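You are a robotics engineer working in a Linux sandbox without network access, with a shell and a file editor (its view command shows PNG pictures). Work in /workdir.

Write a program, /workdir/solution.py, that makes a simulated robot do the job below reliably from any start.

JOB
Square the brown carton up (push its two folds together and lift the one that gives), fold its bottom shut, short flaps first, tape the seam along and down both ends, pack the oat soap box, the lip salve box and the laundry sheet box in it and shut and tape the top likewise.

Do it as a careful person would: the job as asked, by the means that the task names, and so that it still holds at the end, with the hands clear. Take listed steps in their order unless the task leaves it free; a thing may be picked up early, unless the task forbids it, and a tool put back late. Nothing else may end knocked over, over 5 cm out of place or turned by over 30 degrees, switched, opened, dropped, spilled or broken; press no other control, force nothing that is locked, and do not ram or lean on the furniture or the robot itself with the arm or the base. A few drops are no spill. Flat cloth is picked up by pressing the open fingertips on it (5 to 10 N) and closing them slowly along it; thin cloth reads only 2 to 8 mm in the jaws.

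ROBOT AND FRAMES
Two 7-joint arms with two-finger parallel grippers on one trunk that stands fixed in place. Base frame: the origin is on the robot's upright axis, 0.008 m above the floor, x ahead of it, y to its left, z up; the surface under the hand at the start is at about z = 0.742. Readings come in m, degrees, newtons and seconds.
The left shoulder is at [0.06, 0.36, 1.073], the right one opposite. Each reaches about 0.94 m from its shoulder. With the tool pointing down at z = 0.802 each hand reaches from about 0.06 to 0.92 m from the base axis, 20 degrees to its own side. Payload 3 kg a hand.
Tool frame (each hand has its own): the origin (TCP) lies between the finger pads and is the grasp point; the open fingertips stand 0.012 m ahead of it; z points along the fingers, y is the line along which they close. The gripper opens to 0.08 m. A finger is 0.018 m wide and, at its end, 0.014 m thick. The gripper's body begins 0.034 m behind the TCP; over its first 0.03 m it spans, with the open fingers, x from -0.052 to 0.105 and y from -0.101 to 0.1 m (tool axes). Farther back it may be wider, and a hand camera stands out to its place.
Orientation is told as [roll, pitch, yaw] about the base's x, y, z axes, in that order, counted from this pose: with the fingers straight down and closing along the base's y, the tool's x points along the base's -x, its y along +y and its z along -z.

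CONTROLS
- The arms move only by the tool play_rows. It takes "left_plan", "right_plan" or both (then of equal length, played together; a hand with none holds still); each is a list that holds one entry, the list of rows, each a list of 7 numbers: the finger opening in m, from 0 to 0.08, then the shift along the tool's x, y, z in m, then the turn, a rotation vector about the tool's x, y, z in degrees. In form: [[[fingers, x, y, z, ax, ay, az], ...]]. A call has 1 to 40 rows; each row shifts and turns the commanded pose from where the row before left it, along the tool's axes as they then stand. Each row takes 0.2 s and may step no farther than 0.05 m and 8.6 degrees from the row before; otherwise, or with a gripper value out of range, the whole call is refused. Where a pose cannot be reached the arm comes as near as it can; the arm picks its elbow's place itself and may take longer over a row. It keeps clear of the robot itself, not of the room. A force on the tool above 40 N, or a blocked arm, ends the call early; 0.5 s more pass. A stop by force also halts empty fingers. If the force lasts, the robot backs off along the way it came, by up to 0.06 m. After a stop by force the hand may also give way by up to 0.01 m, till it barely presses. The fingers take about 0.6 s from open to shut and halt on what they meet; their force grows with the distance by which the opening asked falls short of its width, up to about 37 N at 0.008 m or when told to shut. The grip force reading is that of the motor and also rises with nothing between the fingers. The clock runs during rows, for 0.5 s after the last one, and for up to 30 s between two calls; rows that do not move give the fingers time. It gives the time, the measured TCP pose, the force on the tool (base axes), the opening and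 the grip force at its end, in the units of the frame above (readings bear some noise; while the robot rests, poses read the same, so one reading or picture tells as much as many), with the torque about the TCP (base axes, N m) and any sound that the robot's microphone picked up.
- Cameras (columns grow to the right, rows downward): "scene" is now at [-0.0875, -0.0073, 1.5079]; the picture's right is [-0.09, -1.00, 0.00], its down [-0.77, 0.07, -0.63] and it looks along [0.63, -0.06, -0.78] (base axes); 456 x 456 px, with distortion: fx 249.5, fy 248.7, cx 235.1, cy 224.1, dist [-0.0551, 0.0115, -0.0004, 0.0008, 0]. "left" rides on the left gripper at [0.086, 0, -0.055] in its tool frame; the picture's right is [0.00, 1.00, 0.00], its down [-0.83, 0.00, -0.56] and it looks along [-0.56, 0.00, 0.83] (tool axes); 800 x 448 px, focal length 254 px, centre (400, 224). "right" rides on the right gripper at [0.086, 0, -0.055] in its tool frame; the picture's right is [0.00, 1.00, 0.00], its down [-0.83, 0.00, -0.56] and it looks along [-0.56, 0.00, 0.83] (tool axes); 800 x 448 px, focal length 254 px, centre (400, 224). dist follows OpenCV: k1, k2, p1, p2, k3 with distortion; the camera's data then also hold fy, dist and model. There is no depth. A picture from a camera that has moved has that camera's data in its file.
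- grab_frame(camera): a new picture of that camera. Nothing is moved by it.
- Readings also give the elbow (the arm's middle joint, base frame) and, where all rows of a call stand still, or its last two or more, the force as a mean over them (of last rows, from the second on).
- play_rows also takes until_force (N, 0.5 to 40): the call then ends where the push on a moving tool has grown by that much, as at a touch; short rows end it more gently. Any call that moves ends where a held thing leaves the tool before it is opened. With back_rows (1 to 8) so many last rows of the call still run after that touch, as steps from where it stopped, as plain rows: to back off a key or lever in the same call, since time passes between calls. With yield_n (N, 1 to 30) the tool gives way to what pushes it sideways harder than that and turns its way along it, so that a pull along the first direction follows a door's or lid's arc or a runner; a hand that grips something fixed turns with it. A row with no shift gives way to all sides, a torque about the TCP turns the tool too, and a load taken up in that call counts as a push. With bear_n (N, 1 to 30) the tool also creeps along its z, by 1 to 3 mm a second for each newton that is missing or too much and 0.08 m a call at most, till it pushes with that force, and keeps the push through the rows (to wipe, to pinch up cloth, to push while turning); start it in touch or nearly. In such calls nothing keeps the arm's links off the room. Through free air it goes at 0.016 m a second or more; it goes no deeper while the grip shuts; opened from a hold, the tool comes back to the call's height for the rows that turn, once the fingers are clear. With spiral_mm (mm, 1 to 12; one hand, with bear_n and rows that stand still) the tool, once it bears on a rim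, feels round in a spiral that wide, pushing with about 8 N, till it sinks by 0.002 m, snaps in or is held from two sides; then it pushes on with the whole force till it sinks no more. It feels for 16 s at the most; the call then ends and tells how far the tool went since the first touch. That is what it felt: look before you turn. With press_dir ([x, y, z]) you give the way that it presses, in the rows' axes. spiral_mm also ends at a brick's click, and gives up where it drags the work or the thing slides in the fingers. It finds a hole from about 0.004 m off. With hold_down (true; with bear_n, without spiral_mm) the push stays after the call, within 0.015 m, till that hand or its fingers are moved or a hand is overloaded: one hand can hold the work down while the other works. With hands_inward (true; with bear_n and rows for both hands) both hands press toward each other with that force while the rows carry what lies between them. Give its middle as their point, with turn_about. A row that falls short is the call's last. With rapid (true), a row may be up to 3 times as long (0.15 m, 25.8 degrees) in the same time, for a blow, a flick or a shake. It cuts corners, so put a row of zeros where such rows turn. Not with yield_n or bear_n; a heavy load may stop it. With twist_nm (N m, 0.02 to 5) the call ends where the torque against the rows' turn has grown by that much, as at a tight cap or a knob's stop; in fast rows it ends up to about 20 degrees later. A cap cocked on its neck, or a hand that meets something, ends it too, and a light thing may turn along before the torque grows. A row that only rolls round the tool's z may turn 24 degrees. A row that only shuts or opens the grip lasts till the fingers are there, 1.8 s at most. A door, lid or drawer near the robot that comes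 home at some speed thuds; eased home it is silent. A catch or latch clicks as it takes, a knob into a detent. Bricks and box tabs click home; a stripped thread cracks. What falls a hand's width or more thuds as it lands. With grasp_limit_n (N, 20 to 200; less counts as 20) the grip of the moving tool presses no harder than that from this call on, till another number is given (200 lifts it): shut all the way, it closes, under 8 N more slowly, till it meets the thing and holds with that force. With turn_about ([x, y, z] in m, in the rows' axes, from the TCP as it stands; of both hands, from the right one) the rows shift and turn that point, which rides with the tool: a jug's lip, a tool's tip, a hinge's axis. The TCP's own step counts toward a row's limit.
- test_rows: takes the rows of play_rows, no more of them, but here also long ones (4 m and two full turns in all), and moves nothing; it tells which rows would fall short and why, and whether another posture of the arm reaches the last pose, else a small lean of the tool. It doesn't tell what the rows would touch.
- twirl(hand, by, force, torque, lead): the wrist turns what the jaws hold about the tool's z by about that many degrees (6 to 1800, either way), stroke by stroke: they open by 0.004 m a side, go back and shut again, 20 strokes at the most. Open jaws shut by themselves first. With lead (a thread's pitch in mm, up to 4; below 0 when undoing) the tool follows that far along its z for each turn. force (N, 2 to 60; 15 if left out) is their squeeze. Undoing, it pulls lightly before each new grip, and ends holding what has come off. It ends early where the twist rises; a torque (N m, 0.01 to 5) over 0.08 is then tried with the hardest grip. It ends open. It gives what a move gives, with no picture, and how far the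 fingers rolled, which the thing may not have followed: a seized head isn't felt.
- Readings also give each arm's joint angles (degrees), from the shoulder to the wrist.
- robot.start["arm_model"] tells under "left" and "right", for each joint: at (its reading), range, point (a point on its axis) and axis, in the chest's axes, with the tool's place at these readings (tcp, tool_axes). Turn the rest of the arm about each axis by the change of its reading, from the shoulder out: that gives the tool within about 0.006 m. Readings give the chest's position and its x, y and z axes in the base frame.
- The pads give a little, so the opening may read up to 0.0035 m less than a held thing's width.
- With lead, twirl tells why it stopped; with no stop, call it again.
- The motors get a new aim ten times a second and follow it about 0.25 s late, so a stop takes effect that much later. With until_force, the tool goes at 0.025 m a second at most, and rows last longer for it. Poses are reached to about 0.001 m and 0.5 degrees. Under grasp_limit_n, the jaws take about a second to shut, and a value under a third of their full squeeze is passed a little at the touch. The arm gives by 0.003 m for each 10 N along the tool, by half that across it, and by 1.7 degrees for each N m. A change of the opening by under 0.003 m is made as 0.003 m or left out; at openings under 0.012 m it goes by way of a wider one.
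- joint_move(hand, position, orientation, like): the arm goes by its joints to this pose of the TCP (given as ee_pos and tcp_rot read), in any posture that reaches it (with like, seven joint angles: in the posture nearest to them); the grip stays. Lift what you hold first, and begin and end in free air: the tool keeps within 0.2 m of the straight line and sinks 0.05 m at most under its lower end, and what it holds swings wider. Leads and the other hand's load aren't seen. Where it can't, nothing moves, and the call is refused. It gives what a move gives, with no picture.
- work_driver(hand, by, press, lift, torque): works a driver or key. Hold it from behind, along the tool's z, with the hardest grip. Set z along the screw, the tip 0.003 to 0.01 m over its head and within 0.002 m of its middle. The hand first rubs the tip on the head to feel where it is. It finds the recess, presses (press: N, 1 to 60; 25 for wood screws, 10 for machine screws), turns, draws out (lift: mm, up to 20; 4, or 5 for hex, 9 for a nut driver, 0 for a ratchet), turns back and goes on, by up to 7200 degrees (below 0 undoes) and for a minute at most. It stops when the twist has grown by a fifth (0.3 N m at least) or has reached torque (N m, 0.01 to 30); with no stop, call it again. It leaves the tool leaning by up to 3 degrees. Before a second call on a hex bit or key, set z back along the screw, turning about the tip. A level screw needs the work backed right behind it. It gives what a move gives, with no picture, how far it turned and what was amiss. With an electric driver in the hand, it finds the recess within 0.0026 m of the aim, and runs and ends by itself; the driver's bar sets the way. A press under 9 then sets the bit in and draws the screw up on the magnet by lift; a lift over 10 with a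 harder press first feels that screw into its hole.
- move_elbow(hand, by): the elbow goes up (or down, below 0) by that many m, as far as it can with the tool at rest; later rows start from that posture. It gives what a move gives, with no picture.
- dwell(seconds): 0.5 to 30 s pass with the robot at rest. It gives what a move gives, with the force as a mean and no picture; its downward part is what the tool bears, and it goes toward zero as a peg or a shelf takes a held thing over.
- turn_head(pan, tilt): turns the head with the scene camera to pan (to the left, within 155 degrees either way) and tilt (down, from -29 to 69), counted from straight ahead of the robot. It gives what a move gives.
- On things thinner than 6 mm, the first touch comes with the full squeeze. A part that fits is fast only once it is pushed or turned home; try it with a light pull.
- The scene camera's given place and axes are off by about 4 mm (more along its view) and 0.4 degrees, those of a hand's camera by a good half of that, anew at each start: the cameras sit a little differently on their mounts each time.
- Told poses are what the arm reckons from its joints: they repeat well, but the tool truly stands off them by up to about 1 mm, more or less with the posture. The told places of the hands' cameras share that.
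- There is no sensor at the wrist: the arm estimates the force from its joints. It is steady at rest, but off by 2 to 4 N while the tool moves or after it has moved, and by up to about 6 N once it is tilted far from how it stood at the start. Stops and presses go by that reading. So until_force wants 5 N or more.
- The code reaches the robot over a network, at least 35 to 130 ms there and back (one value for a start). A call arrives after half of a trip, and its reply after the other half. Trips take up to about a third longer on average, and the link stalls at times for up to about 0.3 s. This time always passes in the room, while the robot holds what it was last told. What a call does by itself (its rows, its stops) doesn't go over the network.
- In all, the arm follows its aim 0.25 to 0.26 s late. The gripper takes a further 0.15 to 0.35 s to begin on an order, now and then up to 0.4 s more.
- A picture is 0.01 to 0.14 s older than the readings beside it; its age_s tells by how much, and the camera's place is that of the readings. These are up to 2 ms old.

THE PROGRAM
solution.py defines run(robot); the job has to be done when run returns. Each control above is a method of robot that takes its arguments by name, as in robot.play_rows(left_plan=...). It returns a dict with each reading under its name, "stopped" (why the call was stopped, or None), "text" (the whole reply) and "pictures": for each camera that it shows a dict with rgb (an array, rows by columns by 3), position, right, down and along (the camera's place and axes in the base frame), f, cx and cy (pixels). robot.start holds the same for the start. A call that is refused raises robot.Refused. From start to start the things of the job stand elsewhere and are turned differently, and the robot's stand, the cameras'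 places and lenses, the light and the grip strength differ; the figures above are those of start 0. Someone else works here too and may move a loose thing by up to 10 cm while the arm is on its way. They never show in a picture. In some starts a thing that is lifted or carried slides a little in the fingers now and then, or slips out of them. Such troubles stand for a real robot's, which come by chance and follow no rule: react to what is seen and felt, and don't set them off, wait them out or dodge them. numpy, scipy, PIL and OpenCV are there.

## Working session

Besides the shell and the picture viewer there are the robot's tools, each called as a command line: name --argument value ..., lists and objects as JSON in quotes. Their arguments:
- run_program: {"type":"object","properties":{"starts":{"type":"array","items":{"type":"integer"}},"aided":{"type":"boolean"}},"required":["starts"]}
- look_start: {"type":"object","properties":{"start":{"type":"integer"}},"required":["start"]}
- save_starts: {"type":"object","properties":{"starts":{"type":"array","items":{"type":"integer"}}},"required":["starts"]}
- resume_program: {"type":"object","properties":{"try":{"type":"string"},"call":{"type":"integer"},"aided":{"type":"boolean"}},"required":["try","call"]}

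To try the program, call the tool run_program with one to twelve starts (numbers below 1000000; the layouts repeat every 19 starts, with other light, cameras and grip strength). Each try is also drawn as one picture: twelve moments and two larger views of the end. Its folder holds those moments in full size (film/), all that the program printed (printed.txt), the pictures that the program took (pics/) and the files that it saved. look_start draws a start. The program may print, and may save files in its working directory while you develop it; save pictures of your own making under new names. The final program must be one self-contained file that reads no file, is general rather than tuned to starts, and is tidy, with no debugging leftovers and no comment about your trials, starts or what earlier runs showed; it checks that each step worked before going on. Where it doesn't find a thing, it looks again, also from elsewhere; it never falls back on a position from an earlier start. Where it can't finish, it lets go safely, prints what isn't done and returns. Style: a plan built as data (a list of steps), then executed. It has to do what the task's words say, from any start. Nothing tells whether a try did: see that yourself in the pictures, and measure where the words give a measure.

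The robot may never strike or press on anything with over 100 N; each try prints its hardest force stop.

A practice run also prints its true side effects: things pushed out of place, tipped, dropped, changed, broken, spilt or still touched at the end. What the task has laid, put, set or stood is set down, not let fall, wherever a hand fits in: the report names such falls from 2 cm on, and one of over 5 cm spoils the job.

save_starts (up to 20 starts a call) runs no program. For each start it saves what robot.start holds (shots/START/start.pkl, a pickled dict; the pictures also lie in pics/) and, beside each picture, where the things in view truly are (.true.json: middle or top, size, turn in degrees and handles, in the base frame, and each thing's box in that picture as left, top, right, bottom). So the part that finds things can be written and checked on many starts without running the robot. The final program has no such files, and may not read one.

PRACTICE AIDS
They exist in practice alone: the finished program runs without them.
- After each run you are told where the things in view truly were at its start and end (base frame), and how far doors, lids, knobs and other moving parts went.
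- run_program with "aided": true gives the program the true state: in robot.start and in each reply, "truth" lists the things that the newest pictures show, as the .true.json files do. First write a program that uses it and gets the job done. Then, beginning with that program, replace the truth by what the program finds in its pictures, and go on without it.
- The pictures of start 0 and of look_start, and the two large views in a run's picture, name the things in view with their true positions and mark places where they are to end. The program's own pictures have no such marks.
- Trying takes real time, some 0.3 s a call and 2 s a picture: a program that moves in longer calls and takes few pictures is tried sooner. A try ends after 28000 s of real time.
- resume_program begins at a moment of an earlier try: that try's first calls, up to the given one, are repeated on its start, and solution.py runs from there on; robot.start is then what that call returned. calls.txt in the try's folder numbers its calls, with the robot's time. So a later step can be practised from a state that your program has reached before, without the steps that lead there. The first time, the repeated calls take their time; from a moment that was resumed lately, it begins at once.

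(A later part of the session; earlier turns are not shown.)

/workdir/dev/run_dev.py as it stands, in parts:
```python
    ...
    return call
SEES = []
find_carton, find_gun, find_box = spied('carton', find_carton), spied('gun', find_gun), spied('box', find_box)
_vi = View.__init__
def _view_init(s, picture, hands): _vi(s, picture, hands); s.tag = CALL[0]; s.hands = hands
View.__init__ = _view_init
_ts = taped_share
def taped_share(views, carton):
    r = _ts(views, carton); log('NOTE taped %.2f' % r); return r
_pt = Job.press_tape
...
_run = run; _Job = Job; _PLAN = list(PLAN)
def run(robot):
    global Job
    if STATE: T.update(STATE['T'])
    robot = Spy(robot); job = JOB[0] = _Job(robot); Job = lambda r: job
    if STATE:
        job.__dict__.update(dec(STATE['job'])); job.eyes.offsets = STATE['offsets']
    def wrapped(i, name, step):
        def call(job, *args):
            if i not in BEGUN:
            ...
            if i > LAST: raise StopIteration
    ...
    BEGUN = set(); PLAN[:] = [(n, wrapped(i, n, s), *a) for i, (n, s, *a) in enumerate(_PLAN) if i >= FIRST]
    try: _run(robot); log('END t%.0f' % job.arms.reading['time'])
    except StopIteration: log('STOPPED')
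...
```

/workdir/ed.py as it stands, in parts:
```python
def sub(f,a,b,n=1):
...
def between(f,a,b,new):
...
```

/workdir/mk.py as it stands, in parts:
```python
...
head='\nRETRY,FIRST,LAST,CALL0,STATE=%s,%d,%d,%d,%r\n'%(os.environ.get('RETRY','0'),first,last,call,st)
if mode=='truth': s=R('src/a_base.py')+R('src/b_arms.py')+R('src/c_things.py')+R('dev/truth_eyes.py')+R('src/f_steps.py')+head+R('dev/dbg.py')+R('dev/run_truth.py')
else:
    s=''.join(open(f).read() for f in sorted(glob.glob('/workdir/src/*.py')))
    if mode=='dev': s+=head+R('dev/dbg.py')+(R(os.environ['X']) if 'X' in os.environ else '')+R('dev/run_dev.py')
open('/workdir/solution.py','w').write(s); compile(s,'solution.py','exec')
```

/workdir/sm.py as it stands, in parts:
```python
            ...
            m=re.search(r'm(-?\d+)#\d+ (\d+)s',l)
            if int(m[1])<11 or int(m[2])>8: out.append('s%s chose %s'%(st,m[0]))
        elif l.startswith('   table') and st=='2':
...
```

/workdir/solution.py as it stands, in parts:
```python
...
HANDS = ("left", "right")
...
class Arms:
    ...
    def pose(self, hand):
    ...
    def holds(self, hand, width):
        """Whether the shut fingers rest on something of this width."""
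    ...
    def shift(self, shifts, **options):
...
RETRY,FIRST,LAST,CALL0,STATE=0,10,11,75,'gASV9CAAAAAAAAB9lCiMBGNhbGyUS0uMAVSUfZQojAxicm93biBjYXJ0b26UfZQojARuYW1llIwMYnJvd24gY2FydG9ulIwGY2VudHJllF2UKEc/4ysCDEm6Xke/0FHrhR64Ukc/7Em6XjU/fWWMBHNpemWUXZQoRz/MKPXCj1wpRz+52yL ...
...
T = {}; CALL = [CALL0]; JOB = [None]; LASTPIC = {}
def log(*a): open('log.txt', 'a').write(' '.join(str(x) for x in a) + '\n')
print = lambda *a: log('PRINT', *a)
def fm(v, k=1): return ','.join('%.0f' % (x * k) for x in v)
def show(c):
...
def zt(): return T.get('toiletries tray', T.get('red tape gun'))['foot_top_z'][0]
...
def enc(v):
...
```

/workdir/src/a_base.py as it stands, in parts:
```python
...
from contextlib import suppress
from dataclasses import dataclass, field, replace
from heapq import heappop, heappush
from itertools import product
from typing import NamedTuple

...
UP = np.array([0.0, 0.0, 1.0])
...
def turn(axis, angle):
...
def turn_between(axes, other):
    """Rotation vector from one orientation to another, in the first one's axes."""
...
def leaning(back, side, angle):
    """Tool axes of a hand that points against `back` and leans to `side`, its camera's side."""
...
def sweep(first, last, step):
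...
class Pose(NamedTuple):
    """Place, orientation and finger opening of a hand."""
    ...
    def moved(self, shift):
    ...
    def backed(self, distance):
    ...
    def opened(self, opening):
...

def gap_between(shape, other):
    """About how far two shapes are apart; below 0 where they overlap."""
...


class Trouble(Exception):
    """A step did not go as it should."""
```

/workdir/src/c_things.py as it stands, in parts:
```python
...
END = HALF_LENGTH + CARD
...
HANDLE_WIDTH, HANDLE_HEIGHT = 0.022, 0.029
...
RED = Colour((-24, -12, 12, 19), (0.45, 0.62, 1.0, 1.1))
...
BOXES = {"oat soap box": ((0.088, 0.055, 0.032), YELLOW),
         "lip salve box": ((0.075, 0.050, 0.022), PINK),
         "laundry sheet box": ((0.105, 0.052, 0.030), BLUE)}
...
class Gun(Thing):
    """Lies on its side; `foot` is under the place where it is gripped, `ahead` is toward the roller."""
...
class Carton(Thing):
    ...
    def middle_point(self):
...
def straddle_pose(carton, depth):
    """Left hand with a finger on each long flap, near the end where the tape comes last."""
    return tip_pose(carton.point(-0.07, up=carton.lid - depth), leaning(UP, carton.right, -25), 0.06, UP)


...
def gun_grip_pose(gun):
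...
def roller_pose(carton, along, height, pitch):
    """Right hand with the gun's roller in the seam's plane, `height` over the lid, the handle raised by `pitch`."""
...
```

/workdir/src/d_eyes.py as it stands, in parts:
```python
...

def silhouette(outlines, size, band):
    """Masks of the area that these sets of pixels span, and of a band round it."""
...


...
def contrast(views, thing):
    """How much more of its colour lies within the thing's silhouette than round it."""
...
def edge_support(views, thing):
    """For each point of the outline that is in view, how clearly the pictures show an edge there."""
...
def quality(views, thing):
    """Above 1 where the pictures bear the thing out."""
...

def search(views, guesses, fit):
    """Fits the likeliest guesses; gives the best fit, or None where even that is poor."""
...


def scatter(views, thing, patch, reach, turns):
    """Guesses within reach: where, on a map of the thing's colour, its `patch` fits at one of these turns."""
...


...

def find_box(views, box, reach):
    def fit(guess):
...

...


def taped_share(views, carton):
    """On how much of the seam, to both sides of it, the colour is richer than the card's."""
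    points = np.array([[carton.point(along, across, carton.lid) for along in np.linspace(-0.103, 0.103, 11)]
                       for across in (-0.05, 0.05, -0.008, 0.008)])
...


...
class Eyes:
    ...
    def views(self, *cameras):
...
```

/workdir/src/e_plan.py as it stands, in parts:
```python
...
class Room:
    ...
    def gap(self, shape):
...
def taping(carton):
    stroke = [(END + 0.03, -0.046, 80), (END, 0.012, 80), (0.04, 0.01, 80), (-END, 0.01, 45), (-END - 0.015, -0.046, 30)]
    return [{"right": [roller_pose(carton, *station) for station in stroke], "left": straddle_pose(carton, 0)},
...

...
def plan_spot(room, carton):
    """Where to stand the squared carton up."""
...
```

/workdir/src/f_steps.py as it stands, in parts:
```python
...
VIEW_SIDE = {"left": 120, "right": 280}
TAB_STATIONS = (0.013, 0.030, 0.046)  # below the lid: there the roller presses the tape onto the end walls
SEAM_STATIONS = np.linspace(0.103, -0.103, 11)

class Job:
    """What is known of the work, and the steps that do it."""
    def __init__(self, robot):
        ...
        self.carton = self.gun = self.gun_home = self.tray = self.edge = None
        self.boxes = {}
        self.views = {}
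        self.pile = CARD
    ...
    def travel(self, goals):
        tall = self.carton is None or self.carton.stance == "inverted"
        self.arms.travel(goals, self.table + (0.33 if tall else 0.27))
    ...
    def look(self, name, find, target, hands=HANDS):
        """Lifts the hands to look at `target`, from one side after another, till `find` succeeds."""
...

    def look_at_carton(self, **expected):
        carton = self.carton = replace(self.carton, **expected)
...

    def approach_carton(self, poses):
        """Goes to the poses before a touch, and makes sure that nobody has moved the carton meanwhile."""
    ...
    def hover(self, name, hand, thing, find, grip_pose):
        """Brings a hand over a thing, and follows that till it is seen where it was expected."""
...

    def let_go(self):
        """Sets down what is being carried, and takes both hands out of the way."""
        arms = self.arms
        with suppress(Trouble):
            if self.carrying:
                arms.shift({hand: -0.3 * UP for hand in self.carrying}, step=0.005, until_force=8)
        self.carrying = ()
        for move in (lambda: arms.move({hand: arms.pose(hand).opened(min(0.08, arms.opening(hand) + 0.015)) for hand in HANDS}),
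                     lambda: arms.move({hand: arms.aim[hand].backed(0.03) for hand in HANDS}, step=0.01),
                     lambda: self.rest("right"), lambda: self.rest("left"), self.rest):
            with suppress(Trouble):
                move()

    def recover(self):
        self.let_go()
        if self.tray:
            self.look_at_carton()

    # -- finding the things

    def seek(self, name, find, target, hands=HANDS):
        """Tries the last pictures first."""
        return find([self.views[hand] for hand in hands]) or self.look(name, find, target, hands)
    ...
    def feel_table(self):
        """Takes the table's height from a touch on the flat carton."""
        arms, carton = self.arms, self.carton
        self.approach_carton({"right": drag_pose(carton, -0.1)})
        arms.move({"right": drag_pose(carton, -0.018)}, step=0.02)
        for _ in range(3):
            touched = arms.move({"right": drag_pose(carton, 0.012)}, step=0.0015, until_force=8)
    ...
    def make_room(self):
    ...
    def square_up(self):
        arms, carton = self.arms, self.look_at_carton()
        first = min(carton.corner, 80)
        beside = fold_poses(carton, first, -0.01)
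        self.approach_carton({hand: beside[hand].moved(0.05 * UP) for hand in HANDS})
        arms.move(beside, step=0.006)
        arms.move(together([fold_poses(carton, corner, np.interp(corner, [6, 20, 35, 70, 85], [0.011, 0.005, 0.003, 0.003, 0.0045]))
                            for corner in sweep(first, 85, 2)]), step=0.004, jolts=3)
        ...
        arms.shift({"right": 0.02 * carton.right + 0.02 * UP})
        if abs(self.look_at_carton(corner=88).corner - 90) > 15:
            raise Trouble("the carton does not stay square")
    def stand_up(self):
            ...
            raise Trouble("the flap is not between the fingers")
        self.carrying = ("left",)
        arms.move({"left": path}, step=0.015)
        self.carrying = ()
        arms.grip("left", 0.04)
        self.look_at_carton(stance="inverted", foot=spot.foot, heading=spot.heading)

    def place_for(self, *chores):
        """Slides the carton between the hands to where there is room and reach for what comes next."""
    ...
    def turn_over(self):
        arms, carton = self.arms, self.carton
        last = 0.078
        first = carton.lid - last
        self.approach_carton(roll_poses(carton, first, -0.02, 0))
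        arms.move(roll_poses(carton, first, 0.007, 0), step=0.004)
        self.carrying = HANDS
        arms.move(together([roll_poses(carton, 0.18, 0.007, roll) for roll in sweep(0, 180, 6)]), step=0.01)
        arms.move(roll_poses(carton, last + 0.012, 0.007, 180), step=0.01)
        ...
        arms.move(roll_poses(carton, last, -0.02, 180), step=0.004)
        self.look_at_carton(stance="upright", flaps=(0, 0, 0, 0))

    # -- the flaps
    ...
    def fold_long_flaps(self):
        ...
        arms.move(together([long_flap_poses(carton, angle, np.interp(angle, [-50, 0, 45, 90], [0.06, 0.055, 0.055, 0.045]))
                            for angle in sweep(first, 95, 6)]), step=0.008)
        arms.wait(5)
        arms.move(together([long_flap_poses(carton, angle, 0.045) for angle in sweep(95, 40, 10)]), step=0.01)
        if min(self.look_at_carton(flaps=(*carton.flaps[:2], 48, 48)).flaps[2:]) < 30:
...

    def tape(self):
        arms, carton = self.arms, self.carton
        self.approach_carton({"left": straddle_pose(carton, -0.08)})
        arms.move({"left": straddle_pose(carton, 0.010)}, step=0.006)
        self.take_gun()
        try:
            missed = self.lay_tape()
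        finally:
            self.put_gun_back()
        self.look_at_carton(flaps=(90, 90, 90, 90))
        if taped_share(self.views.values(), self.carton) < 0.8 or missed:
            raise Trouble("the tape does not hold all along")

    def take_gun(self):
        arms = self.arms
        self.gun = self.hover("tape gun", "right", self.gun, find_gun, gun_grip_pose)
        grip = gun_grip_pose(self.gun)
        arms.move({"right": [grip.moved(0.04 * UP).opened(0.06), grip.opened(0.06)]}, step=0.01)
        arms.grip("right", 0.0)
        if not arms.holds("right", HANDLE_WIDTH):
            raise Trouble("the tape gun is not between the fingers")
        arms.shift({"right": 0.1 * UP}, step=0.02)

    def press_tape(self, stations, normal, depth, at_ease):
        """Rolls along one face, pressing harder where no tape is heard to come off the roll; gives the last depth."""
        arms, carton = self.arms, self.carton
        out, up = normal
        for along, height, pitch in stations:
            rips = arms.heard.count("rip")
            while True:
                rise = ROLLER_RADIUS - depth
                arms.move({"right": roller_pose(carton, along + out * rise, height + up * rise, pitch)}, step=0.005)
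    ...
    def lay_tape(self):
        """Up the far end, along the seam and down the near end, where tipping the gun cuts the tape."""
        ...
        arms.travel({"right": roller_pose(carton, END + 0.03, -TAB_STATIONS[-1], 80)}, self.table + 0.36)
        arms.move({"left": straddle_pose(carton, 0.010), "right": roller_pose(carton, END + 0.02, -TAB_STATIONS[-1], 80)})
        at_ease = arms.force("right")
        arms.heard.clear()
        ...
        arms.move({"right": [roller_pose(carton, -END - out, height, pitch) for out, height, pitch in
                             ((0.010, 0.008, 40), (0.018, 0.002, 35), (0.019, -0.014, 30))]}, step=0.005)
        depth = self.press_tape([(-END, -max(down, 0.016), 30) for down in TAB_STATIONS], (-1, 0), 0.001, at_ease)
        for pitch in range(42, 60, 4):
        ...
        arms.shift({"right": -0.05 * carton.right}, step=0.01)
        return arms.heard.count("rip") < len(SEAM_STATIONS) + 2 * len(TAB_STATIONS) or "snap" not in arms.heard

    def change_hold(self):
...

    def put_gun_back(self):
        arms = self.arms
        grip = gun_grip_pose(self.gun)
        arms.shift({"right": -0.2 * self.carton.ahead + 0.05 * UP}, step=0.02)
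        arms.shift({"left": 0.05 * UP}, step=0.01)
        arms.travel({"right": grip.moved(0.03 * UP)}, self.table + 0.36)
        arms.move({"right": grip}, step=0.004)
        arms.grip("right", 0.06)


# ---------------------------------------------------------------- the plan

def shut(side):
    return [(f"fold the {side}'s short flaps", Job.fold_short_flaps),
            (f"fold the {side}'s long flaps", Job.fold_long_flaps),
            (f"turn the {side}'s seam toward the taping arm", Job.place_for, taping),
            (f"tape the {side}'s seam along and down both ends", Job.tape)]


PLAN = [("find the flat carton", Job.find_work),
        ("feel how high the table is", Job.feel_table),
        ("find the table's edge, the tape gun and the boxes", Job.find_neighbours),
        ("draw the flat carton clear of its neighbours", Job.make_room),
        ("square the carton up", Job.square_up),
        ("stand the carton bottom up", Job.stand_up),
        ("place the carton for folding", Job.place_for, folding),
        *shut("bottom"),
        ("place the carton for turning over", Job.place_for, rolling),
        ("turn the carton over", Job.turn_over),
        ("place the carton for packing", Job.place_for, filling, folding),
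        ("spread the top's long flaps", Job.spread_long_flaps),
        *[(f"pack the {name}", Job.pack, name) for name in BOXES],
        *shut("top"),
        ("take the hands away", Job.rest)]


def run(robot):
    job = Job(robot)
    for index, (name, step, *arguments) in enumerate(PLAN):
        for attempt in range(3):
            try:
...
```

View /workdir/m.png

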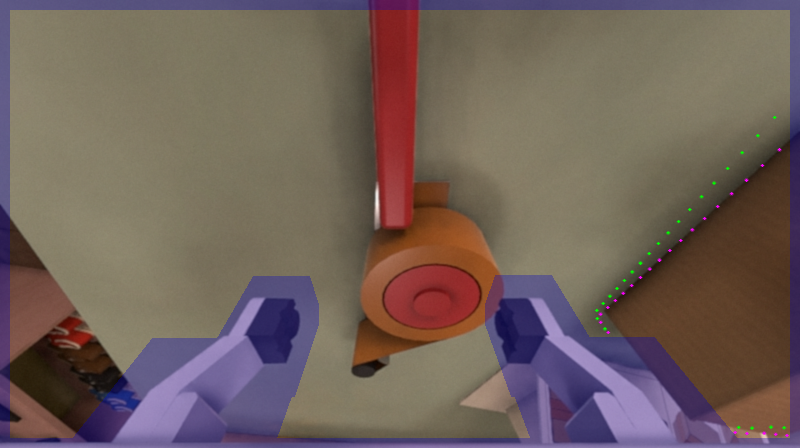

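```bash
cd /workdir && python3 - <<'E'
from ed import *
f='src/f_steps.py'
sub(f,"TAB_STATIONS = (0.013, 0.030, 0.046)","TAB_STATIONS = (0.012, 0.031, 0.051)")
sub(f,"SEAM_STATIONS = np.linspace(0.103, -0.103, 11)","SEAM_STATIONS = np.linspace(0.1, -0.109, 12)")
sub(f,"        self.boxes = {}\n","        self.forms = []  # what else the carton may look like after the move under way\n        self.boxes = {}\n")
between(f,"    def look_at_carton(","    def approach_carton(",'''    def look_at_carton(self, hands=HANDS, **expected):
        self.carton = replace(self.carton, **expected)
        guesses = [self.carton, *self.forms]
        self.carton = self.look("carton", lambda views: best_fit(views, [find_carton(views, guess, 0.25) for guess in guesses]),
                                guesses[-1].middle_point(), hands)
        self.forms = []
        return self.carton

''')
between(f,"    def let_go(","    def recover(",'''    def let_go(self):
        """Sets down what is being carried, and takes both hands out of the way."""
        arms = self.arms

        def set_down():
            if self.carrying == ("right",):
                self.put_gun_back()

        def lower():
            if self.carrying == HANDS or any(arms.opening(hand) > 0.0008 for hand in self.carrying):
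                arms.shift({hand: -0.3 * UP for hand in self.carrying}, step=0.005, until_force=8)

        def release():
            arms.move({hand: arms.pose(hand).opened(min(0.08, arms.opening(hand) + 0.015)) for hand in HANDS})
            arms.move({hand: arms.aim[hand].backed(0.03) for hand in HANDS}, step=0.01)

        for move in (set_down, lower, release, partial(self.rest, "right"), partial(self.rest, "left"), self.rest):
            with suppress(Trouble, arms.robot.Refused):
                move()
        self.carrying = ()

''')
sub(f,"""        arms, carton = self.arms, self.look_at_carton()
        first = min(carton.corner, 80)
""","""        if self.carton.corner < 8:
            self.make_room()
        arms, carton = self.arms, self.look_at_carton()
        first = min(carton.corner, 80)
""")
sub(f,"        arms.move(beside, step=0.006)\n","        self.forms = [replace(carton, corner=corner) for corner in (30, 60, 88)]\n        arms.move(beside, step=0.006)\n")
sub(f,"self.look_at_carton(corner=88).corner","self.look_at_carton().corner")
sub(f,"""        arms, carton = self.arms, self.carton
        spot = plan_spot(""","""        arms, carton = self.arms, self.carton
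        if carton.stance == "inverted":
            return
        spot = plan_spot(""")
sub(f,"""        self.carrying = ("left",)
        arms.move({"left": path}, step=0.015)""","""        self.carrying, self.forms = ("left",), [spot]
        arms.move({"left": path}, step=0.015)""")
sub(f,"""        self.look_at_carton(stance="inverted", foot=spot.foot, heading=spot.heading)
""","""        if self.look_at_carton().stance != "inverted":
            raise Trouble("the carton has fallen back")
""")
sub(f,'tall = self.carton is None or self.carton.stance == "inverted"','tall = self.carton is None or any(form.stance == "inverted" for form in (self.carton, *self.forms))')
sub(f,"def place_for(self, *chores):","def place_for(self, chores):")
sub(f,"""        last = 0.078
""","""        if carton.stance == "upright":
            return
        last = 0.078
""")
sub(f,"        self.carrying = HANDS\n",'        self.carrying, self.forms = HANDS, [replace(carton, stance="upright", flaps=(0, 0, 0, 0))]\n')
sub(f,"""        self.look_at_carton(stance="upright", flaps=(0, 0, 0, 0))
""","""        if self.look_at_carton().stance != "upright":
            raise Trouble("the carton has not turned with the hand")
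""")
sub(f,"sweep(first, 95, 6)","sweep(first, 98, 6)"); sub(f,"sweep(95, 40, 10)","sweep(98, 40, 10)")
between(f,"    def tape(","    def press_tape(",'''    def tape(self):
        self.hold_flaps()
        self.take_gun()
        lengths = self.lay_tape()
        self.put_gun_back()
        self.look_at_carton()
        if lengths < len(SEAM_STATIONS) + 2 * len(TAB_STATIONS) or taped_share(self.views.values(), self.carton) < 0.8:
            raise Trouble("the tape does not hold all along")

    def hold_flaps(self):
        """The left hand presses the long flaps shut; that may shift the carton."""
        carton = self.carton
        self.approach_carton({"left": straddle_pose(carton, -0.08)})
        self.arms.move({"left": straddle_pose(carton, 0.010)}, step=0.006)
        shut = replace(carton, flaps=(90, 90, 90, 90))
        self.carton = find_carton(self.eyes.views(*HANDS), shut, 0) or self.look_at_carton(("right",), flaps=shut.flaps)
        self.forms = [replace(self.carton, flaps=carton.flaps)]

    def take_gun(self):
        arms = self.arms
        self.gun = self.hover("tape gun", "right", self.gun, find_gun, gun_grip_pose)
        self.gun_home = self.gun_home or self.gun
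        grip = gun_grip_pose(self.gun)
        arms.move({"right": [grip.moved(0.04 * UP).opened(0.06), grip.opened(0.06)]}, step=0.01)
        arms.grip("right", 0.0)
        if not arms.holds("right", HANDLE_WIDTH):
            raise Trouble("the tape gun is not between the fingers")
        self.carrying = ("right",)
        arms.shift({"right": 0.1 * UP}, step=0.02)

''')
sub(f,'''        arms.move({"left": straddle_pose(carton, 0.010), "right": roller_pose(carton, END + 0.02, -TAB_STATIONS[-1], 80)})
''','''        find_slip(self.eyes.views("right"), arms.pose("right"))
        arms.move({"right": roller_pose(carton, END + 0.02, -TAB_STATIONS[-1], 80)})
''')
sub(f,"(0.019, -0.014, 30)","(0.019, -0.011, 30)")
sub(f,"[(-END, -max(down, 0.016), 30) for down in TAB_STATIONS]","[(-END, -down, pitch) for down, pitch in zip(TAB_STATIONS, (30, 31, 36))]")
sub(f,'''        return arms.heard.count("rip") < len(SEAM_STATIONS) + 2 * len(TAB_STATIONS) or "snap" not in arms.heard
''','''        return arms.heard.count("rip")
''')
between(f,"    def put_gun_back(",None,'''    def put_gun_back(self):
        arms, carton = self.arms, self.carton
        grip = gun_grip_pose(self.gun_home)
        if arms.aim["right"].axes[:, 2] @ carton.ahead > 0.9:
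            arms.shift({"right": 0.015 * UP}, step=0.01)
            arms.shift({"right": -0.2 * carton.ahead + 0.035 * UP}, step=0.02)
        arms.shift({"left": 0.05 * UP}, step=0.01)
        if not arms.holds("right", HANDLE_WIDTH):
            raise Trouble("the tape gun has slipped out of the fingers")
        arms.travel({"right": grip.moved(0.05 * UP)}, self.table + 0.36)
        arms.move({"right": grip}, step=0.004)
        arms.grip("right", 0.06)
        self.carrying, self.gun, self.gun_home = (), self.gun_home, None


# ---------------------------------------------------------------- the plan

class Step(NamedTuple):
    name: str
    action: Callable
    chores: tuple = ()  # the carton is first slid to a place that suits these


PLAN = [Step("find the flat carton", Job.find_work),
        Step("feel how high the table is", Job.feel_table),
        Step("find the table's edge, the tape gun and the boxes", Job.find_neighbours),
        Step("square the carton up", Job.square_up),
        Step("stand the carton bottom up", Job.stand_up),
        Step("fold the bottom's short flaps", Job.fold_short_flaps, (folding,)),
        Step("fold the bottom's long flaps", Job.fold_long_flaps, (folding,)),
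        Step("tape the bottom's seam along and down both ends", Job.tape, (taping,)),
        Step("turn the carton over", Job.turn_over, (rolling,)),
        Step("spread the top's long flaps", Job.spread_long_flaps, (filling, folding)),
        *[Step(f"pack the {name}", partial(Job.pack, name=name)) for name in BOXES],
        Step("fold the top's short flaps", Job.fold_short_flaps),
        Step("fold the top's long flaps", Job.fold_long_flaps),
        Step("tape the top's seam along and down both ends", Job.tape, (taping,)),
        Step("take the hands away", Job.rest)]
ATTEMPTS = 4


def run(robot):
    job = Job(robot)
    for index, step in enumerate(PLAN):
        for attempt in range(ATTEMPTS):
            try:
                if attempt:
                    job.recover()
                if step.chores:
                    job.place_for(step.chores)
                step.action(job)
                break
            except (Trouble, robot.Refused) as trouble:
                print(f"Could not {step.name}: {trouble}")
        else:
            job.let_go()
            print("Not done:", "; ".join(left.name for left in PLAN[index:]))
            return
''')
sub('src/a_base.py',"from dataclasses import dataclass, field, replace\n","from dataclasses import dataclass, replace\nfrom functools import partial\n")
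sub('src/a_base.py',"from typing import NamedTuple","from typing import Callable, NamedTuple")
s=open('src/a_base.py').read(); i=s.index('def gap_between'); j=s.index('class Trouble'); open('dev/gap.py','w').write(s[i:j]); open('src/a_base.py','w').write(s[:i]+s[j:])
f='src/d_eyes.py'
between(f,"def search(","def scatter(",'''def best_fit(views, fits):
    return max(filter(None, fits), default=None, key=lambda thing: contrast(views, thing) + edge_support(views, thing).mean())


def search(views, guesses, fit):
    """Fits the likeliest guesses; gives the best fit, or None where even that is poor."""
    likeliest = sorted(guesses, key=lambda guess: -contrast(views, guess))[:4]
    return best_fit(views, [thing for thing in map(fit, likeliest) if quality(views, thing) > 1])


''')
sub(f,"def silhouette(",'''class HeldGun(NamedTuple):
    """The tape gun, told by the pose of a hand that grips it in the right place."""
    hand: Pose
    colour = RED

    def carried(self, part):
        gun = Gun(np.zeros(3), 0.0)
        grip, shape = gun_grip_pose(gun), part(gun)
        spin = self.hand.axes @ grip.axes.T
        return shape @ spin.T + np.outer([1, 0, 0, 0], self.hand.place - spin @ grip.place)

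    def shape(self):
        return self.carried(Gun.shape)

    def paint(self):
        return self.carried(Gun.paint)

    def varied(self, change):
        """Slid between the pads, along the hand's x and z, and turned between them."""
        place, axes, opening = self.hand
        return HeldGun(Pose(place + axes @ [change[0], 0, change[1]], turn(axes[:, 1], change[2]) @ axes, opening))


def silhouette(''')
sub(f,"def find_box(",'''def find_slip(views, hand):
    return None


def find_box(''')
sub(f,"np.linspace(-0.103, 0.103, 11)","np.linspace(-0.104, 0.104, 12)")
sub('src/c_things.py',"leaning(UP, carton.right, -25), 0.06, UP)","leaning(UP, carton.right, -25), 0.07, UP)")
sub('src/e_plan.py',"[(END + 0.03, -0.046, 80),","[(END + 0.03, -0.05, 80),"); sub('src/e_plan.py',"(-END - 0.015, -0.046, 30)]","(-END - 0.015, -0.04, 30)]")
f='dev/run_dev.py'
between(f,"    def wrapped(","    try: _run(robot)",'''    def wrapped(i, step):
        def call(job):
            if i not in BEGUN:
                BEGUN.add(i); pickle.dump(dict(call=CALL[0], T=T, offsets=job.eyes.offsets, arm_model=robot.start['arm_model'], job=enc({k: v for k, v in job.__dict__.items() if k not in ('arms', 'eyes', 'views', 'forms')})), open('state%02d.pkl' % i, 'wb'))
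            if i > LAST: raise StopIteration
            log('STEP', i, step.name, 'call', CALL[0], 't%.0f' % job.arms.reading['time'])
            try:
                if step.chores: job.place_for(step.chores)
                step.action(job)
            except (Trouble, robot.Refused) as e:
                log('TROUBLE', i, '#%d' % CALL[0], *[f.name for f in traceback.extract_tb(e.__traceback__)[1:] if f.name not in ('move', 'call')], str(e)[:150])
                for c in ('scene', 'left', 'right'): robot.grab_frame(camera=c)
                if not RETRY: raise StopIteration
                raise
            if i == 2: log('   table %.4f edge %s' % (job.table, show(job.edge)), 'true %.4f' % zt() if 'toiletries tray' in T else '')
        return Step(step.name, call)
    BEGUN = set(); PLAN[:] = [wrapped(i, s) for i, s in enumerate(_PLAN) if i >= FIRST]
''')
sub(f,"SEES = []\n",'''SEES = []
_fs = find_slip
def find_slip(views, hand):
    r = _fs(views, hand)
    pickle.dump(dict(name='slip', hand=tuple(hand), T=T.get('red tape gun'), views=[(v.tag, v.place, v.axes, v.hands) for v in views]), open('see%03d_slip.pkl' % CALL[0], 'wb'))
    if r is not None: log('NOTE slip', fm((r.place - hand.place) @ hand.axes, 1000), '%.1f' % turn_between(hand.axes, r.axes)[1])
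    return r
''')
sub(f,"log('NOTE taped %.2f' % r)","log('%s taped %.2f' % ('NOTE' if r < 1 else '  ', r))")
sub('sm.py',"or int(m[2])>8","or int(m[2])>15")
E
RETRY=1 python3 mk.py dev && python3 -m pyflakes solution.py 2>/dev/null | head
```

```text
(no output)
```

run_program --starts '[3,5,11,13]' --aided true

```text
start 3: the program ran to its end; ended at 386 s after 136 calls; force stops 0; side effects: none; picture: runs/042_start3/film.png
truly, at the start (base frame, m): brown carton middle [0.717, -0.083, 0.745], turned -78.0 degrees; oat soap box middle [0.715, 0.175, 0.763], turned 25.0 degrees; brown carton inside top [0.674, -0.093, 0.822], turned -78.0 degrees; lip salve box middle [0.685, 0.254, 0.758], turned 16.0 degrees; laundry sheet box middle [0.657, 0.329, 0.762], turned 23.0 degrees; brown carton front bottom flap middle [0.63, -0.102, 0.745], turned to 0.0 degrees (shut 90.0, open 0.0); brown carton back bottom flap middle [0.661, -0.248, 0.754], turned to 0.0 degrees (shut 90.0, open 0.0); brown carton left bottom flap middle [0.627, -0.067, 0.751], turned to 0.0 degrees (shut 90.0, open 0.0); brown carton back wall middle [0.748, -0.23, 0.754], turned to 178.0 degrees (shut 90.0, open 0.0); brown carton left wall middle [0.71, -0.049, 0.751], turned to 2.0 degrees (shut 90.0, open 0.0); toiletries tray middle [0.687, 0.25, 0.748], turned 21.0 degrees; brown carton front top flap middle [0.804, -0.065, 0.745], turned to 0.0 degrees (shut 90.0, open 0.0); brown carton left top flap middle [0.793, -0.031, 0.751], turned to 0.0 degrees (shut 90.0, open 0.0); brown carton back top flap middle [0.835, -0.212, 0.754], turned to 0.0 degrees (shut 90.0, open 0.0)
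truly, at the end (base frame, m): brown carton middle [0.71, -0.059, 0.745], turned -79.0 degrees; oat soap box middle [0.714, 0.176, 0.763], turned 24.0 degrees; brown carton inside top [0.666, -0.067, 0.822], turned -79.0 degrees; lip salve box middle [0.685, 0.255, 0.758], turned 15.0 degrees; laundry sheet box middle [0.657, 0.33, 0.762], turned 22.0 degrees; toiletries tray middle [0.686, 0.251, 0.748], turned 20.0 degrees
truly, parts that move: brown carton front bottom flap turns from 90 (shut) to 0 (open) degrees: 0 at the start, 0 to 0 on the way, 0 at the end; brown carton back bottom flap turns from 90 (shut) to 0 (open) degrees: 0 at the start, 0 to 0 on the way, 0 at the end; brown carton left bottom flap turns from 90 (shut) to 0 (open) degrees: 0 at the start, 0 to 0 on the way, 0 at the end; brown carton back wall turns from 90 (shut) to 0 (open) degrees: 178 at the start, 178 to 178 on the way, 178 at the end; brown carton left wall turns from 90 (shut) to 0 (open) degrees: 2 at the start, 2 to 2 on the way, 2 at the end; brown carton front top flap turns from 90 (shut) to 0 (open) degrees: 0 at the start, 0 to 0 on the way, 0 at the end; brown carton left top flap turns from 90 (shut) to 0 (open) degrees: 0 at the start, 0 to 0 on the way, 0 at the end; brown carton back top flap turns from 90 (shut) to 0 (open) degrees: 0 at the start, 0 to 0 on the way, 0 at the end

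start 5: the program ran to its end; ended at 189 s after 88 calls; force stops 1, the hardest at 40 N; side effects: none; picture: runs/042_start5/film.png
truly, at the start (base frame, m): brown carton middle [0.559, -0.047, 0.759], turned -98.0 degrees; oat soap box middle [0.609, 0.208, 0.778], turned 47.0 degrees; brown carton inside top [0.515, -0.041, 0.836], turned -98.0 degrees; lip salve box middle [0.551, 0.269, 0.773], turned 38.0 degrees; laundry sheet box middle [0.496, 0.328, 0.777], turned 45.0 degrees; brown carton back top flap middle [0.625, -0.208, 0.769], turned to 0.0 degrees (shut 90.0, open 0.0); brown carton back wall middle [0.537, -0.195, 0.769], turned to 178.0 degrees (shut 90.0, open 0.0); toiletries tray middle [0.554, 0.266, 0.763], turned 43.0 degrees; brown carton front top flap middle [0.647, -0.06, 0.759], turned to 0.0 degrees (shut 90.0, open 0.0); brown carton back bottom flap middle [0.45, -0.183, 0.769], turned to 0.0 degrees (shut 90.0, open 0.0); brown carton left top flap middle [0.648, -0.024, 0.766], turned to 0.0 degrees (shut 90.0, open 0.0); brown carton left wall middle [0.564, -0.012, 0.766], turned to 2.0 degrees (shut 90.0, open 0.0); brown carton front bottom flap middle [0.471, -0.034, 0.759], turned to 0.0 degrees (shut 90.0, open 0.0); brown carton left bottom flap middle [0.48, 0.0, 0.766], turned to 0.0 degrees (shut 90.0, open 0.0); red tape gun middle [0.587, -0.444, 0.787], turned -13.0 degrees; carton leaflet middle [0.923, -0.048, 0.89], turned -95.0 degrees
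truly, at the end (base frame, m): brown carton middle [0.559, -0.053, 0.759], turned -98.0 degrees; oat soap box middle [0.609, 0.208, 0.778], turned 47.0 degrees; brown carton inside top [0.515, -0.047, 0.836], turned -98.0 degrees; lip salve box middle [0.551, 0.269, 0.773], turned 38.0 degrees; laundry sheet box middle [0.496, 0.328, 0.777], turned 45.0 degrees; brown carton left bottom flap middle [0.492, 0.07, 0.836], turned to 0.0 degrees (shut 90.0, open 0.0); brown carton back bottom flap middle [0.471, -0.04, 0.913], turned to 0.0 degrees (shut 90.0, open 0.0); toiletries tray middle [0.554, 0.266, 0.763], turned 43.0 degrees; brown carton left wall middle [0.576, 0.058, 0.836], turned to 90.1 degrees (shut 90.0, open 0.0); red tape gun middle [0.587, -0.444, 0.787], turned -13.0 degrees; brown carton back wall middle [0.559, -0.053, 0.913], turned to 89.9 degrees (shut 90.0, open 0.0); brown carton left top flap middle [0.66, 0.045, 0.836], turned to 0.0 degrees (shut 90.0, open 0.0); brown carton back top flap middle [0.647, -0.066, 0.913], turned to 0.0 degrees (shut 90.0, open 0.0); brown carton right bottom flap middle [0.459, -0.151, 0.836], turned to -0.0 degrees (shut 90.0, open 0.0)
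truly, parts that move: brown carton back top flap turns from 90 (shut) to 0 (open) degrees: 0 at the start, 0 to 0 on the way, 0 at the end; brown carton back wall turns from 90 (shut) to 0 (open) degrees: 178 at the start, 46.4 to 178 on the way, 89.9 at the end; brown carton front top flap turns from 90 (shut) to 0 (open) degrees: 0 at the start, 0 to 0.1 on the way, 0.1 at the end; brown carton back bottom flap turns from 90 (shut) to 0 (open) degrees: 0 at the start, 0 to 0 on the way, 0 at the end; brown carton left top flap turns from 90 (shut) to 0 (open) degrees: 0 at the start, 0 to 0 on the way, 0 at the end; brown carton left wall turns from 90 (shut) to 0 (open) degrees: 2 at the start, 2 to 133.6 on the way, 90.1 at the end; brown carton front bottom flap turns from 90 (shut) to 0 (open) degrees: 0 at the start, 0 to 0 on the way, 0 at the end; brown carton left bottom flap turns from 90 (shut) to 0 (open) degrees: 0 at the start, 0 to 0 on the way, 0 at the end

start 11: the program ran to its end; ended at 337 s after 118 calls; force stops 1, the hardest at 64 N; side effects: none; picture: runs/042_start11/film.png
truly, at the start (base frame, m): brown carton middle [0.704, -0.12, 0.758], turned -83.0 degrees; oat soap box middle [0.656, 0.107, 0.776], turned -55.0 degrees; brown carton inside top [0.66, -0.126, 0.834], turned -83.0 degrees; lip salve box middle [0.729, 0.15, 0.771], turned -64.0 degrees; laundry sheet box middle [0.798, 0.191, 0.775], turned -57.0 degrees; brown carton back bottom flap middle [0.635, -0.28, 0.767], turned to 0.0 degrees (shut 90.0, open 0.0); brown carton back wall middle [0.723, -0.269, 0.767], turned to 178.0 degrees (shut 90.0, open 0.0); brown carton front bottom flap middle [0.616, -0.131, 0.758], turned to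 0.0 degrees (shut 90.0, open 0.0); brown carton left bottom flap middle [0.616, -0.096, 0.764], turned to 0.0 degrees (shut 90.0, open 0.0); brown carton left wall middle [0.7, -0.085, 0.764], turned to 2.0 degrees (shut 90.0, open 0.0); brown carton back top flap middle [0.811, -0.258, 0.767], turned to 0.0 degrees (shut 90.0, open 0.0); toiletries tray middle [0.725, 0.148, 0.761], turned -59.0 degrees; brown carton front top flap middle [0.793, -0.109, 0.758], turned to 0.0 degrees (shut 90.0, open 0.0); brown carton left top flap middle [0.784, -0.075, 0.764], turned to 0.0 degrees (shut 90.0, open 0.0); red tape gun middle [0.768, -0.561, 0.785], turned -5.0 degrees
truly, at the end (base frame, m): brown carton middle [0.681, -0.266, 0.882], turned 0.0 degrees; oat soap box middle [0.661, 0.116, 0.776], turned -55.0 degrees; brown carton inside top [0.681, -0.189, 0.927], turned 0.0 degrees; lip salve box middle [0.733, 0.159, 0.771], turned -64.0 degrees; laundry sheet box middle [0.802, 0.2, 0.775], turned -57.0 degrees; brown carton front bottom flap middle [0.681, -0.266, 0.971], turned to 0.3 degrees (shut 90.0, open 0.0); brown carton left bottom flap middle [0.573, -0.188, 0.967], turned to -8.6 degrees (shut 90.0, open 0.0); brown carton left wall middle [0.579, -0.189, 0.882], turned to 82.5 degrees (shut 90.0, open 0.0)
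truly, parts that move: brown carton back bottom flap turns from 90 (shut) to 0 (open) degrees: 0 at the start, -2.3 to 0.4 on the way, -2.3 at the end; brown carton back wall turns from 90 (shut) to 0 (open) degrees: 178 at the start, 46.9 to 178 on the way, 97.5 at the end; brown carton front bottom flap turns from 90 (shut) to 0 (open) degrees: 0 at the start, 0 to 0.3 on the way, 0.3 at the end; brown carton left bottom flap turns from 90 (shut) to 0 (open) degrees: 0 at the start, -21.9 to 0 on the way, -8.6 at the end; brown carton left wall turns from 90 (shut) to 0 (open) degrees: 2 at the start, 2 to 133.1 on the way, 82.5 at the end; brown carton back top flap turns from 90 (shut) to 0 (open) degrees: 0 at the start, -1.2 to 1 on the way, -1.1 at the end; brown carton front top flap turns from 90 (shut) to 0 (open) degrees: 0 at the start, -0.7 to 1.5 on the way, 1.5 at the end; brown carton left top flap turns from 90 (shut) to 0 (open) degrees: 0 at the start, 0 to 0 on the way, 0 at the end

start 13: the program ran to its end; ended at 310 s after 136 calls; force stops 0; side effects: tape gun on the floor; picture: runs/042_start13/film.png
truly, at the start (base frame, m): brown carton middle [0.707, -0.277, 0.753], turned -109.0 degrees; oat soap box middle [0.794, -0.029, 0.771], turned 61.0 degrees; brown carton inside top [0.665, -0.262, 0.83], turned -109.0 degrees; lip salve box middle [0.723, 0.016, 0.766], turned 52.0 degrees; laundry sheet box middle [0.656, 0.059, 0.77], turned 59.0 degrees; brown carton back bottom flap middle [0.575, -0.39, 0.762], turned to 0.0 degrees (shut 90.0, open 0.0); brown carton back wall middle [0.659, -0.419, 0.762], turned to 178.0 degrees (shut 90.0, open 0.0); toiletries tray middle [0.727, 0.014, 0.756],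 turned 57.0 degrees; brown carton front bottom flap middle [0.623, -0.248, 0.753], turned to 0.0 degrees (shut 90.0, open 0.0); brown carton left bottom flap middle [0.638, -0.216, 0.759], turned to 0.0 degrees (shut 90.0, open 0.0); brown carton back top flap middle [0.744, -0.447, 0.762], turned to 0.0 degrees (shut 90.0, open 0.0); brown carton left wall middle [0.719, -0.243, 0.759], turned to 2.0 degrees (shut 90.0, open 0.0); brown carton front top flap middle [0.792, -0.305, 0.753], turned to 0.0 degrees (shut 90.0, open 0.0); brown carton left top flap middle [0.799, -0.27, 0.759], turned to 0.0 degrees (shut 90.0, open 0.0); red tape gun middle [0.639, -0.671, 0.78], turned -14.0 degrees
truly, at the end (base frame, m): brown carton middle [0.603, -0.225, 0.878], turned -31.0 degrees; oat soap box middle [0.794, -0.029, 0.771], turned 61.0 degrees; brown carton inside top [0.642, -0.159, 0.922], turned -31.0 degrees; lip salve box middle [0.723, 0.016, 0.766], turned 52.0 degrees; laundry sheet box middle [0.656, 0.059, 0.77], turned 59.0 degrees; brown carton front bottom flap middle [0.622, -0.192, 0.928], turned to 90.3 degrees (shut 90.0, open 0.0); brown carton left bottom flap middle [0.581, -0.124, 0.924], turned to 90.0 degrees (shut 90.0, open 0.0); brown carton left wall middle [0.549, -0.102, 0.878], turned to 87.7 degrees (shut 90.0, open 0.0); brown carton back bottom flap middle [0.667, -0.129, 0.928], turned to 90.3 degrees (shut 90.0, open 0.0); brown carton front top flap middle [0.603, -0.224, 0.789], turned to 0.7 degrees (shut 90.0, open 0.0); brown carton left top flap middle [0.549, -0.102, 0.793], turned to 0.0 degrees (shut 90.0, open 0.0); brown carton back wall middle [0.687, -0.096, 0.878], turned to 92.3 degrees (shut 90.0, open 0.0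); brown carton right wall middle [0.741, -0.218, 0.878], turned to 87.7 degrees (shut 90.0, open 0.0); brown carton back top flap middle [0.687, -0.097, 0.789], turned to 0.9 degrees (shut 90.0, open 0.0)
truly, parts that move: brown carton back bottom flap turns from 90 (shut) to 0 (open) degrees: 0 at the start, -1.4 to 90.3 on the way, 90.3 at the end; brown carton back wall turns from 90 (shut) to 0 (open) degrees: 178 at the start, 47 to 178 on the way, 92.3 at the end; brown carton front bottom flap turns from 90 (shut) to 0 (open) degrees: 0 at the start, -1.5 to 90.3 on the way, 90.3 at the end; brown carton left bottom flap turns from 90 (shut) to 0 (open) degrees: 0 at the start, 0 to 143.8 on the way, 90 at the end; brown carton back top flap turns from 90 (shut) to 0 (open) degrees: 0 at the start, 0 to 0.9 on the way, 0.9 at the end; brown carton left wall turns from 90 (shut) to 0 (open) degrees: 2 at the start, 2 to 133 on the way, 87.7 at the end; brown carton front top flap turns from 90 (shut) to 0 (open) degrees: 0 at the start, 0 to 0.7 on the way, 0.7 at the end; brown carton left top flap turns from 90 (shut) to 0 (open) degrees: 0 at the start, 0 to 0 on the way, 0 at the end
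```

```bash
cd /workdir; python3 sm.py 042
```

```text
== 042_start11 s1#6 carton0 -1,-1,1/1.7 c0 f0,0,0,0 | s2#8 box NONE | s3#33 carton NONE | s3#33 carton NONE | s4#43 carton NONE | s5#44 F2 left hand out of reach, approached as far as the arm can: row 32 (row 32: the arm would meet the other arm; sh | TROUBLE 5 #44 fold_short_flaps approach_carton travel travel the left hand could not reach its pose | s5#63 F2 left hand out of reach, approached as far as the arm can: row 4 (row 4: the arm would meet the other arm; shor | TROUBLE 5 #63 fold_short_flaps look_at_carton look travel travel the left hand could not reach its pose | s5#67 F2 right hand out of reach, approached as far as the arm can: row 3 (row 3: the arm would meet the other arm; sho | s5#75 carton -3,-0,-0/0.6 c1 f116,43,-0,2 | s5 chose m2#2 20s | s5#78 carton0 NONE | s5#81 carton -0,0,-0/0.2 c-1 f118,0,-0,2 | s5#87 carton -1,-1,-0/0.4 c1 f122,-1,-0,2 | s5#95 carton -3,-0,-0/0.3 c1 f126,-2,-0,2 | s5#96 F1 left hand out of reach, approached as far as the arm can: row 18 (row 18: the arm would meet the other arm; sh | TROUBLE 5 #96 fold_short_flaps approach_carton travel travel the left hand could not reach its pose | s5#108 carton -3,-0,-0/0.2 c1 f128,-2,-0,2 | s5#109 F6 stopped in row 35 (left hand): the force on the tool passed its limit at 64 N (the readings are from after the | TROUBLE 5 #109 fold_short_flaps approach_carton travel travel stopped in row 35 (left hand): the force on the tool passed its limit at 64 N (the readings are from after the stop); the commanded pose i | PRINT Not done: fold the bottom's short flaps; fold the bottom's long flaps; tape the bottom's seam along and down both ends; turn the carton over; spread the top's long flaps; pack the oat soap box;  | END t337
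== 042_start13 s2#8 box NONE | s3#33 carton NONE | s4#43 carton NONE | s7#110 F14 right hand out of reach, approached as far as the arm can: row 7 (row 7: the arm would meet the robot's body;  | TROUBLE 7 #110 tape put_gun_back shift the right hand could not reach its pose | s7#115 F14 right hand out of reach, approached as far as the arm can: row 1 (row 1: the arm would meet the robot's body;  | s7#116 F14 right hand out of reach, approached as far as the arm can: row 1 (row 1: the arm would meet the robot's body;  | s7#117 F2 heard: thud | s7#118 F2 right hand out of reach, approached as far as the arm can: row 1 (row 1: the arm would meet the robot's body;  | s7#119 F1 right hand out of reach, approached as far as the arm can: row 9 (row 9: joint 5, 6 at its end (1 is at the sh | s7#121 F2 right hand out of reach, approached as far as the arm can: row 2 (row 2: joint 5, 6 at its end (1 is at the sh | s7#122 F3 right hand out of reach, approached as far as the arm can: row 3 (row 3: joint 5, 6 at its end (1 is at the sh | s7#123 F1 left hand out of reach, approached as far as the arm can: row 8 (row 8: the arm would meet the robot's body; s | s7#124 F1 right hand out of reach, approached as far as the arm can: row 2 (row 2: joint 5, 6 at its end (1 is at the sh | s7#126 F1 right hand out of reach, approached as far as the arm can: row 2 (row 2: joint 5, 6 at its end (1 is at the sh | s7#127 F2 right hand out of reach, approached as far as the arm can: row 3 (row 3: joint 5, 6 at its end (1 is at the sh | s7#128 F2 left hand out of reach, approached as far as the arm can: row 8 (row 8: the arm would meet the robot's body; s | s7#129 F2 right hand out of reach, approached as far as the arm can: row 2 (row 2: joint 5, 6 at its end (1 is at the sh | s7#131 F2 right hand out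 of reach, approached as far as the arm can: row 2 (row 2: joint 5, 6 at its end (1 is at the sh | s7#132 F2 right hand out of reach, approached as far as the arm can: row 2 (row 2: joint 5, 6 at its end (1 is at the sh | s7#133 F2 left hand out of reach, approached as far as the arm can: row 8 (row 8: the arm would meet the robot's body; s | s7#134 F2 right hand out of reach, approached as far as the arm can: row 2 (row 2: joint 5, 6 at its end (1 is at the sh | s7#136 F2 right hand out of reach, approached as far as the arm can: row 2 (row 2: joint 5, 6 at its end (1 is at the sh | PRINT Not done: tape the bottom's seam along and down both ends; turn the carton over; spread the top's long flaps; pack the oat soap box; pack the lip salve box; pack the laundry sheet box; fold the  | END t310
== 042_start3 s2#8 box NONE | s3#16 carton0 NONE | s3#32 carton NONE | TROUBLE 3 #32 square_up the carton does not stay square | s3#61 carton NONE | TROUBLE 3 #61 square_up the carton does not stay square | s3#78 carton0 NONE | TROUBLE 3 #95 square_up the carton does not stay square | s3#112 carton0 NONE | TROUBLE 3 #128 square_up the carton does not stay square | PRINT Not done: square the carton up; stand the carton bottom up; fold the bottom's short flaps; fold the bottom's long flaps; tape the bottom's seam along and down both ends; turn the carton over; sp | END t386
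== 042_start5 s2#8 gun NONE | s2#11 box NONE | s3#22 F3 stopped in row 28 (left hand): the force on the tool passed its limit at 40 N (the readings are from after the | s3#31 carton NONE | s4#35 F3 left hand out of reach, approached as far as the arm can: row 1 (row 1: the arm would meet the robot's body; s | TROUBLE 4 #35 stand_up the left hand could not reach its pose | s4#50 F4 left hand out of reach, approached as far as the arm can: row 1 (row 1: the arm would meet the robot's body; s | TROUBLE 4 #50 stand_up the left hand could not reach its pose | s4#65 F4 left hand out of reach, approached as far as the arm can: row 1 (row 1: the arm would meet the robot's body; s | TROUBLE 4 #65 stand_up the left hand could not reach its pose | s4#80 F4 left hand out of reach, approached as far as the arm can: row 1 (row 1: the arm would meet the robot's body; s | TROUBLE 4 #80 stand_up the left hand could not reach its pose | PRINT Not done: stand the carton bottom up; fold the bottom's short flaps; fold the bottom's long flaps; tape the bottom's seam along and down both ends; turn the carton over; spread the top's long fl | END t189
```

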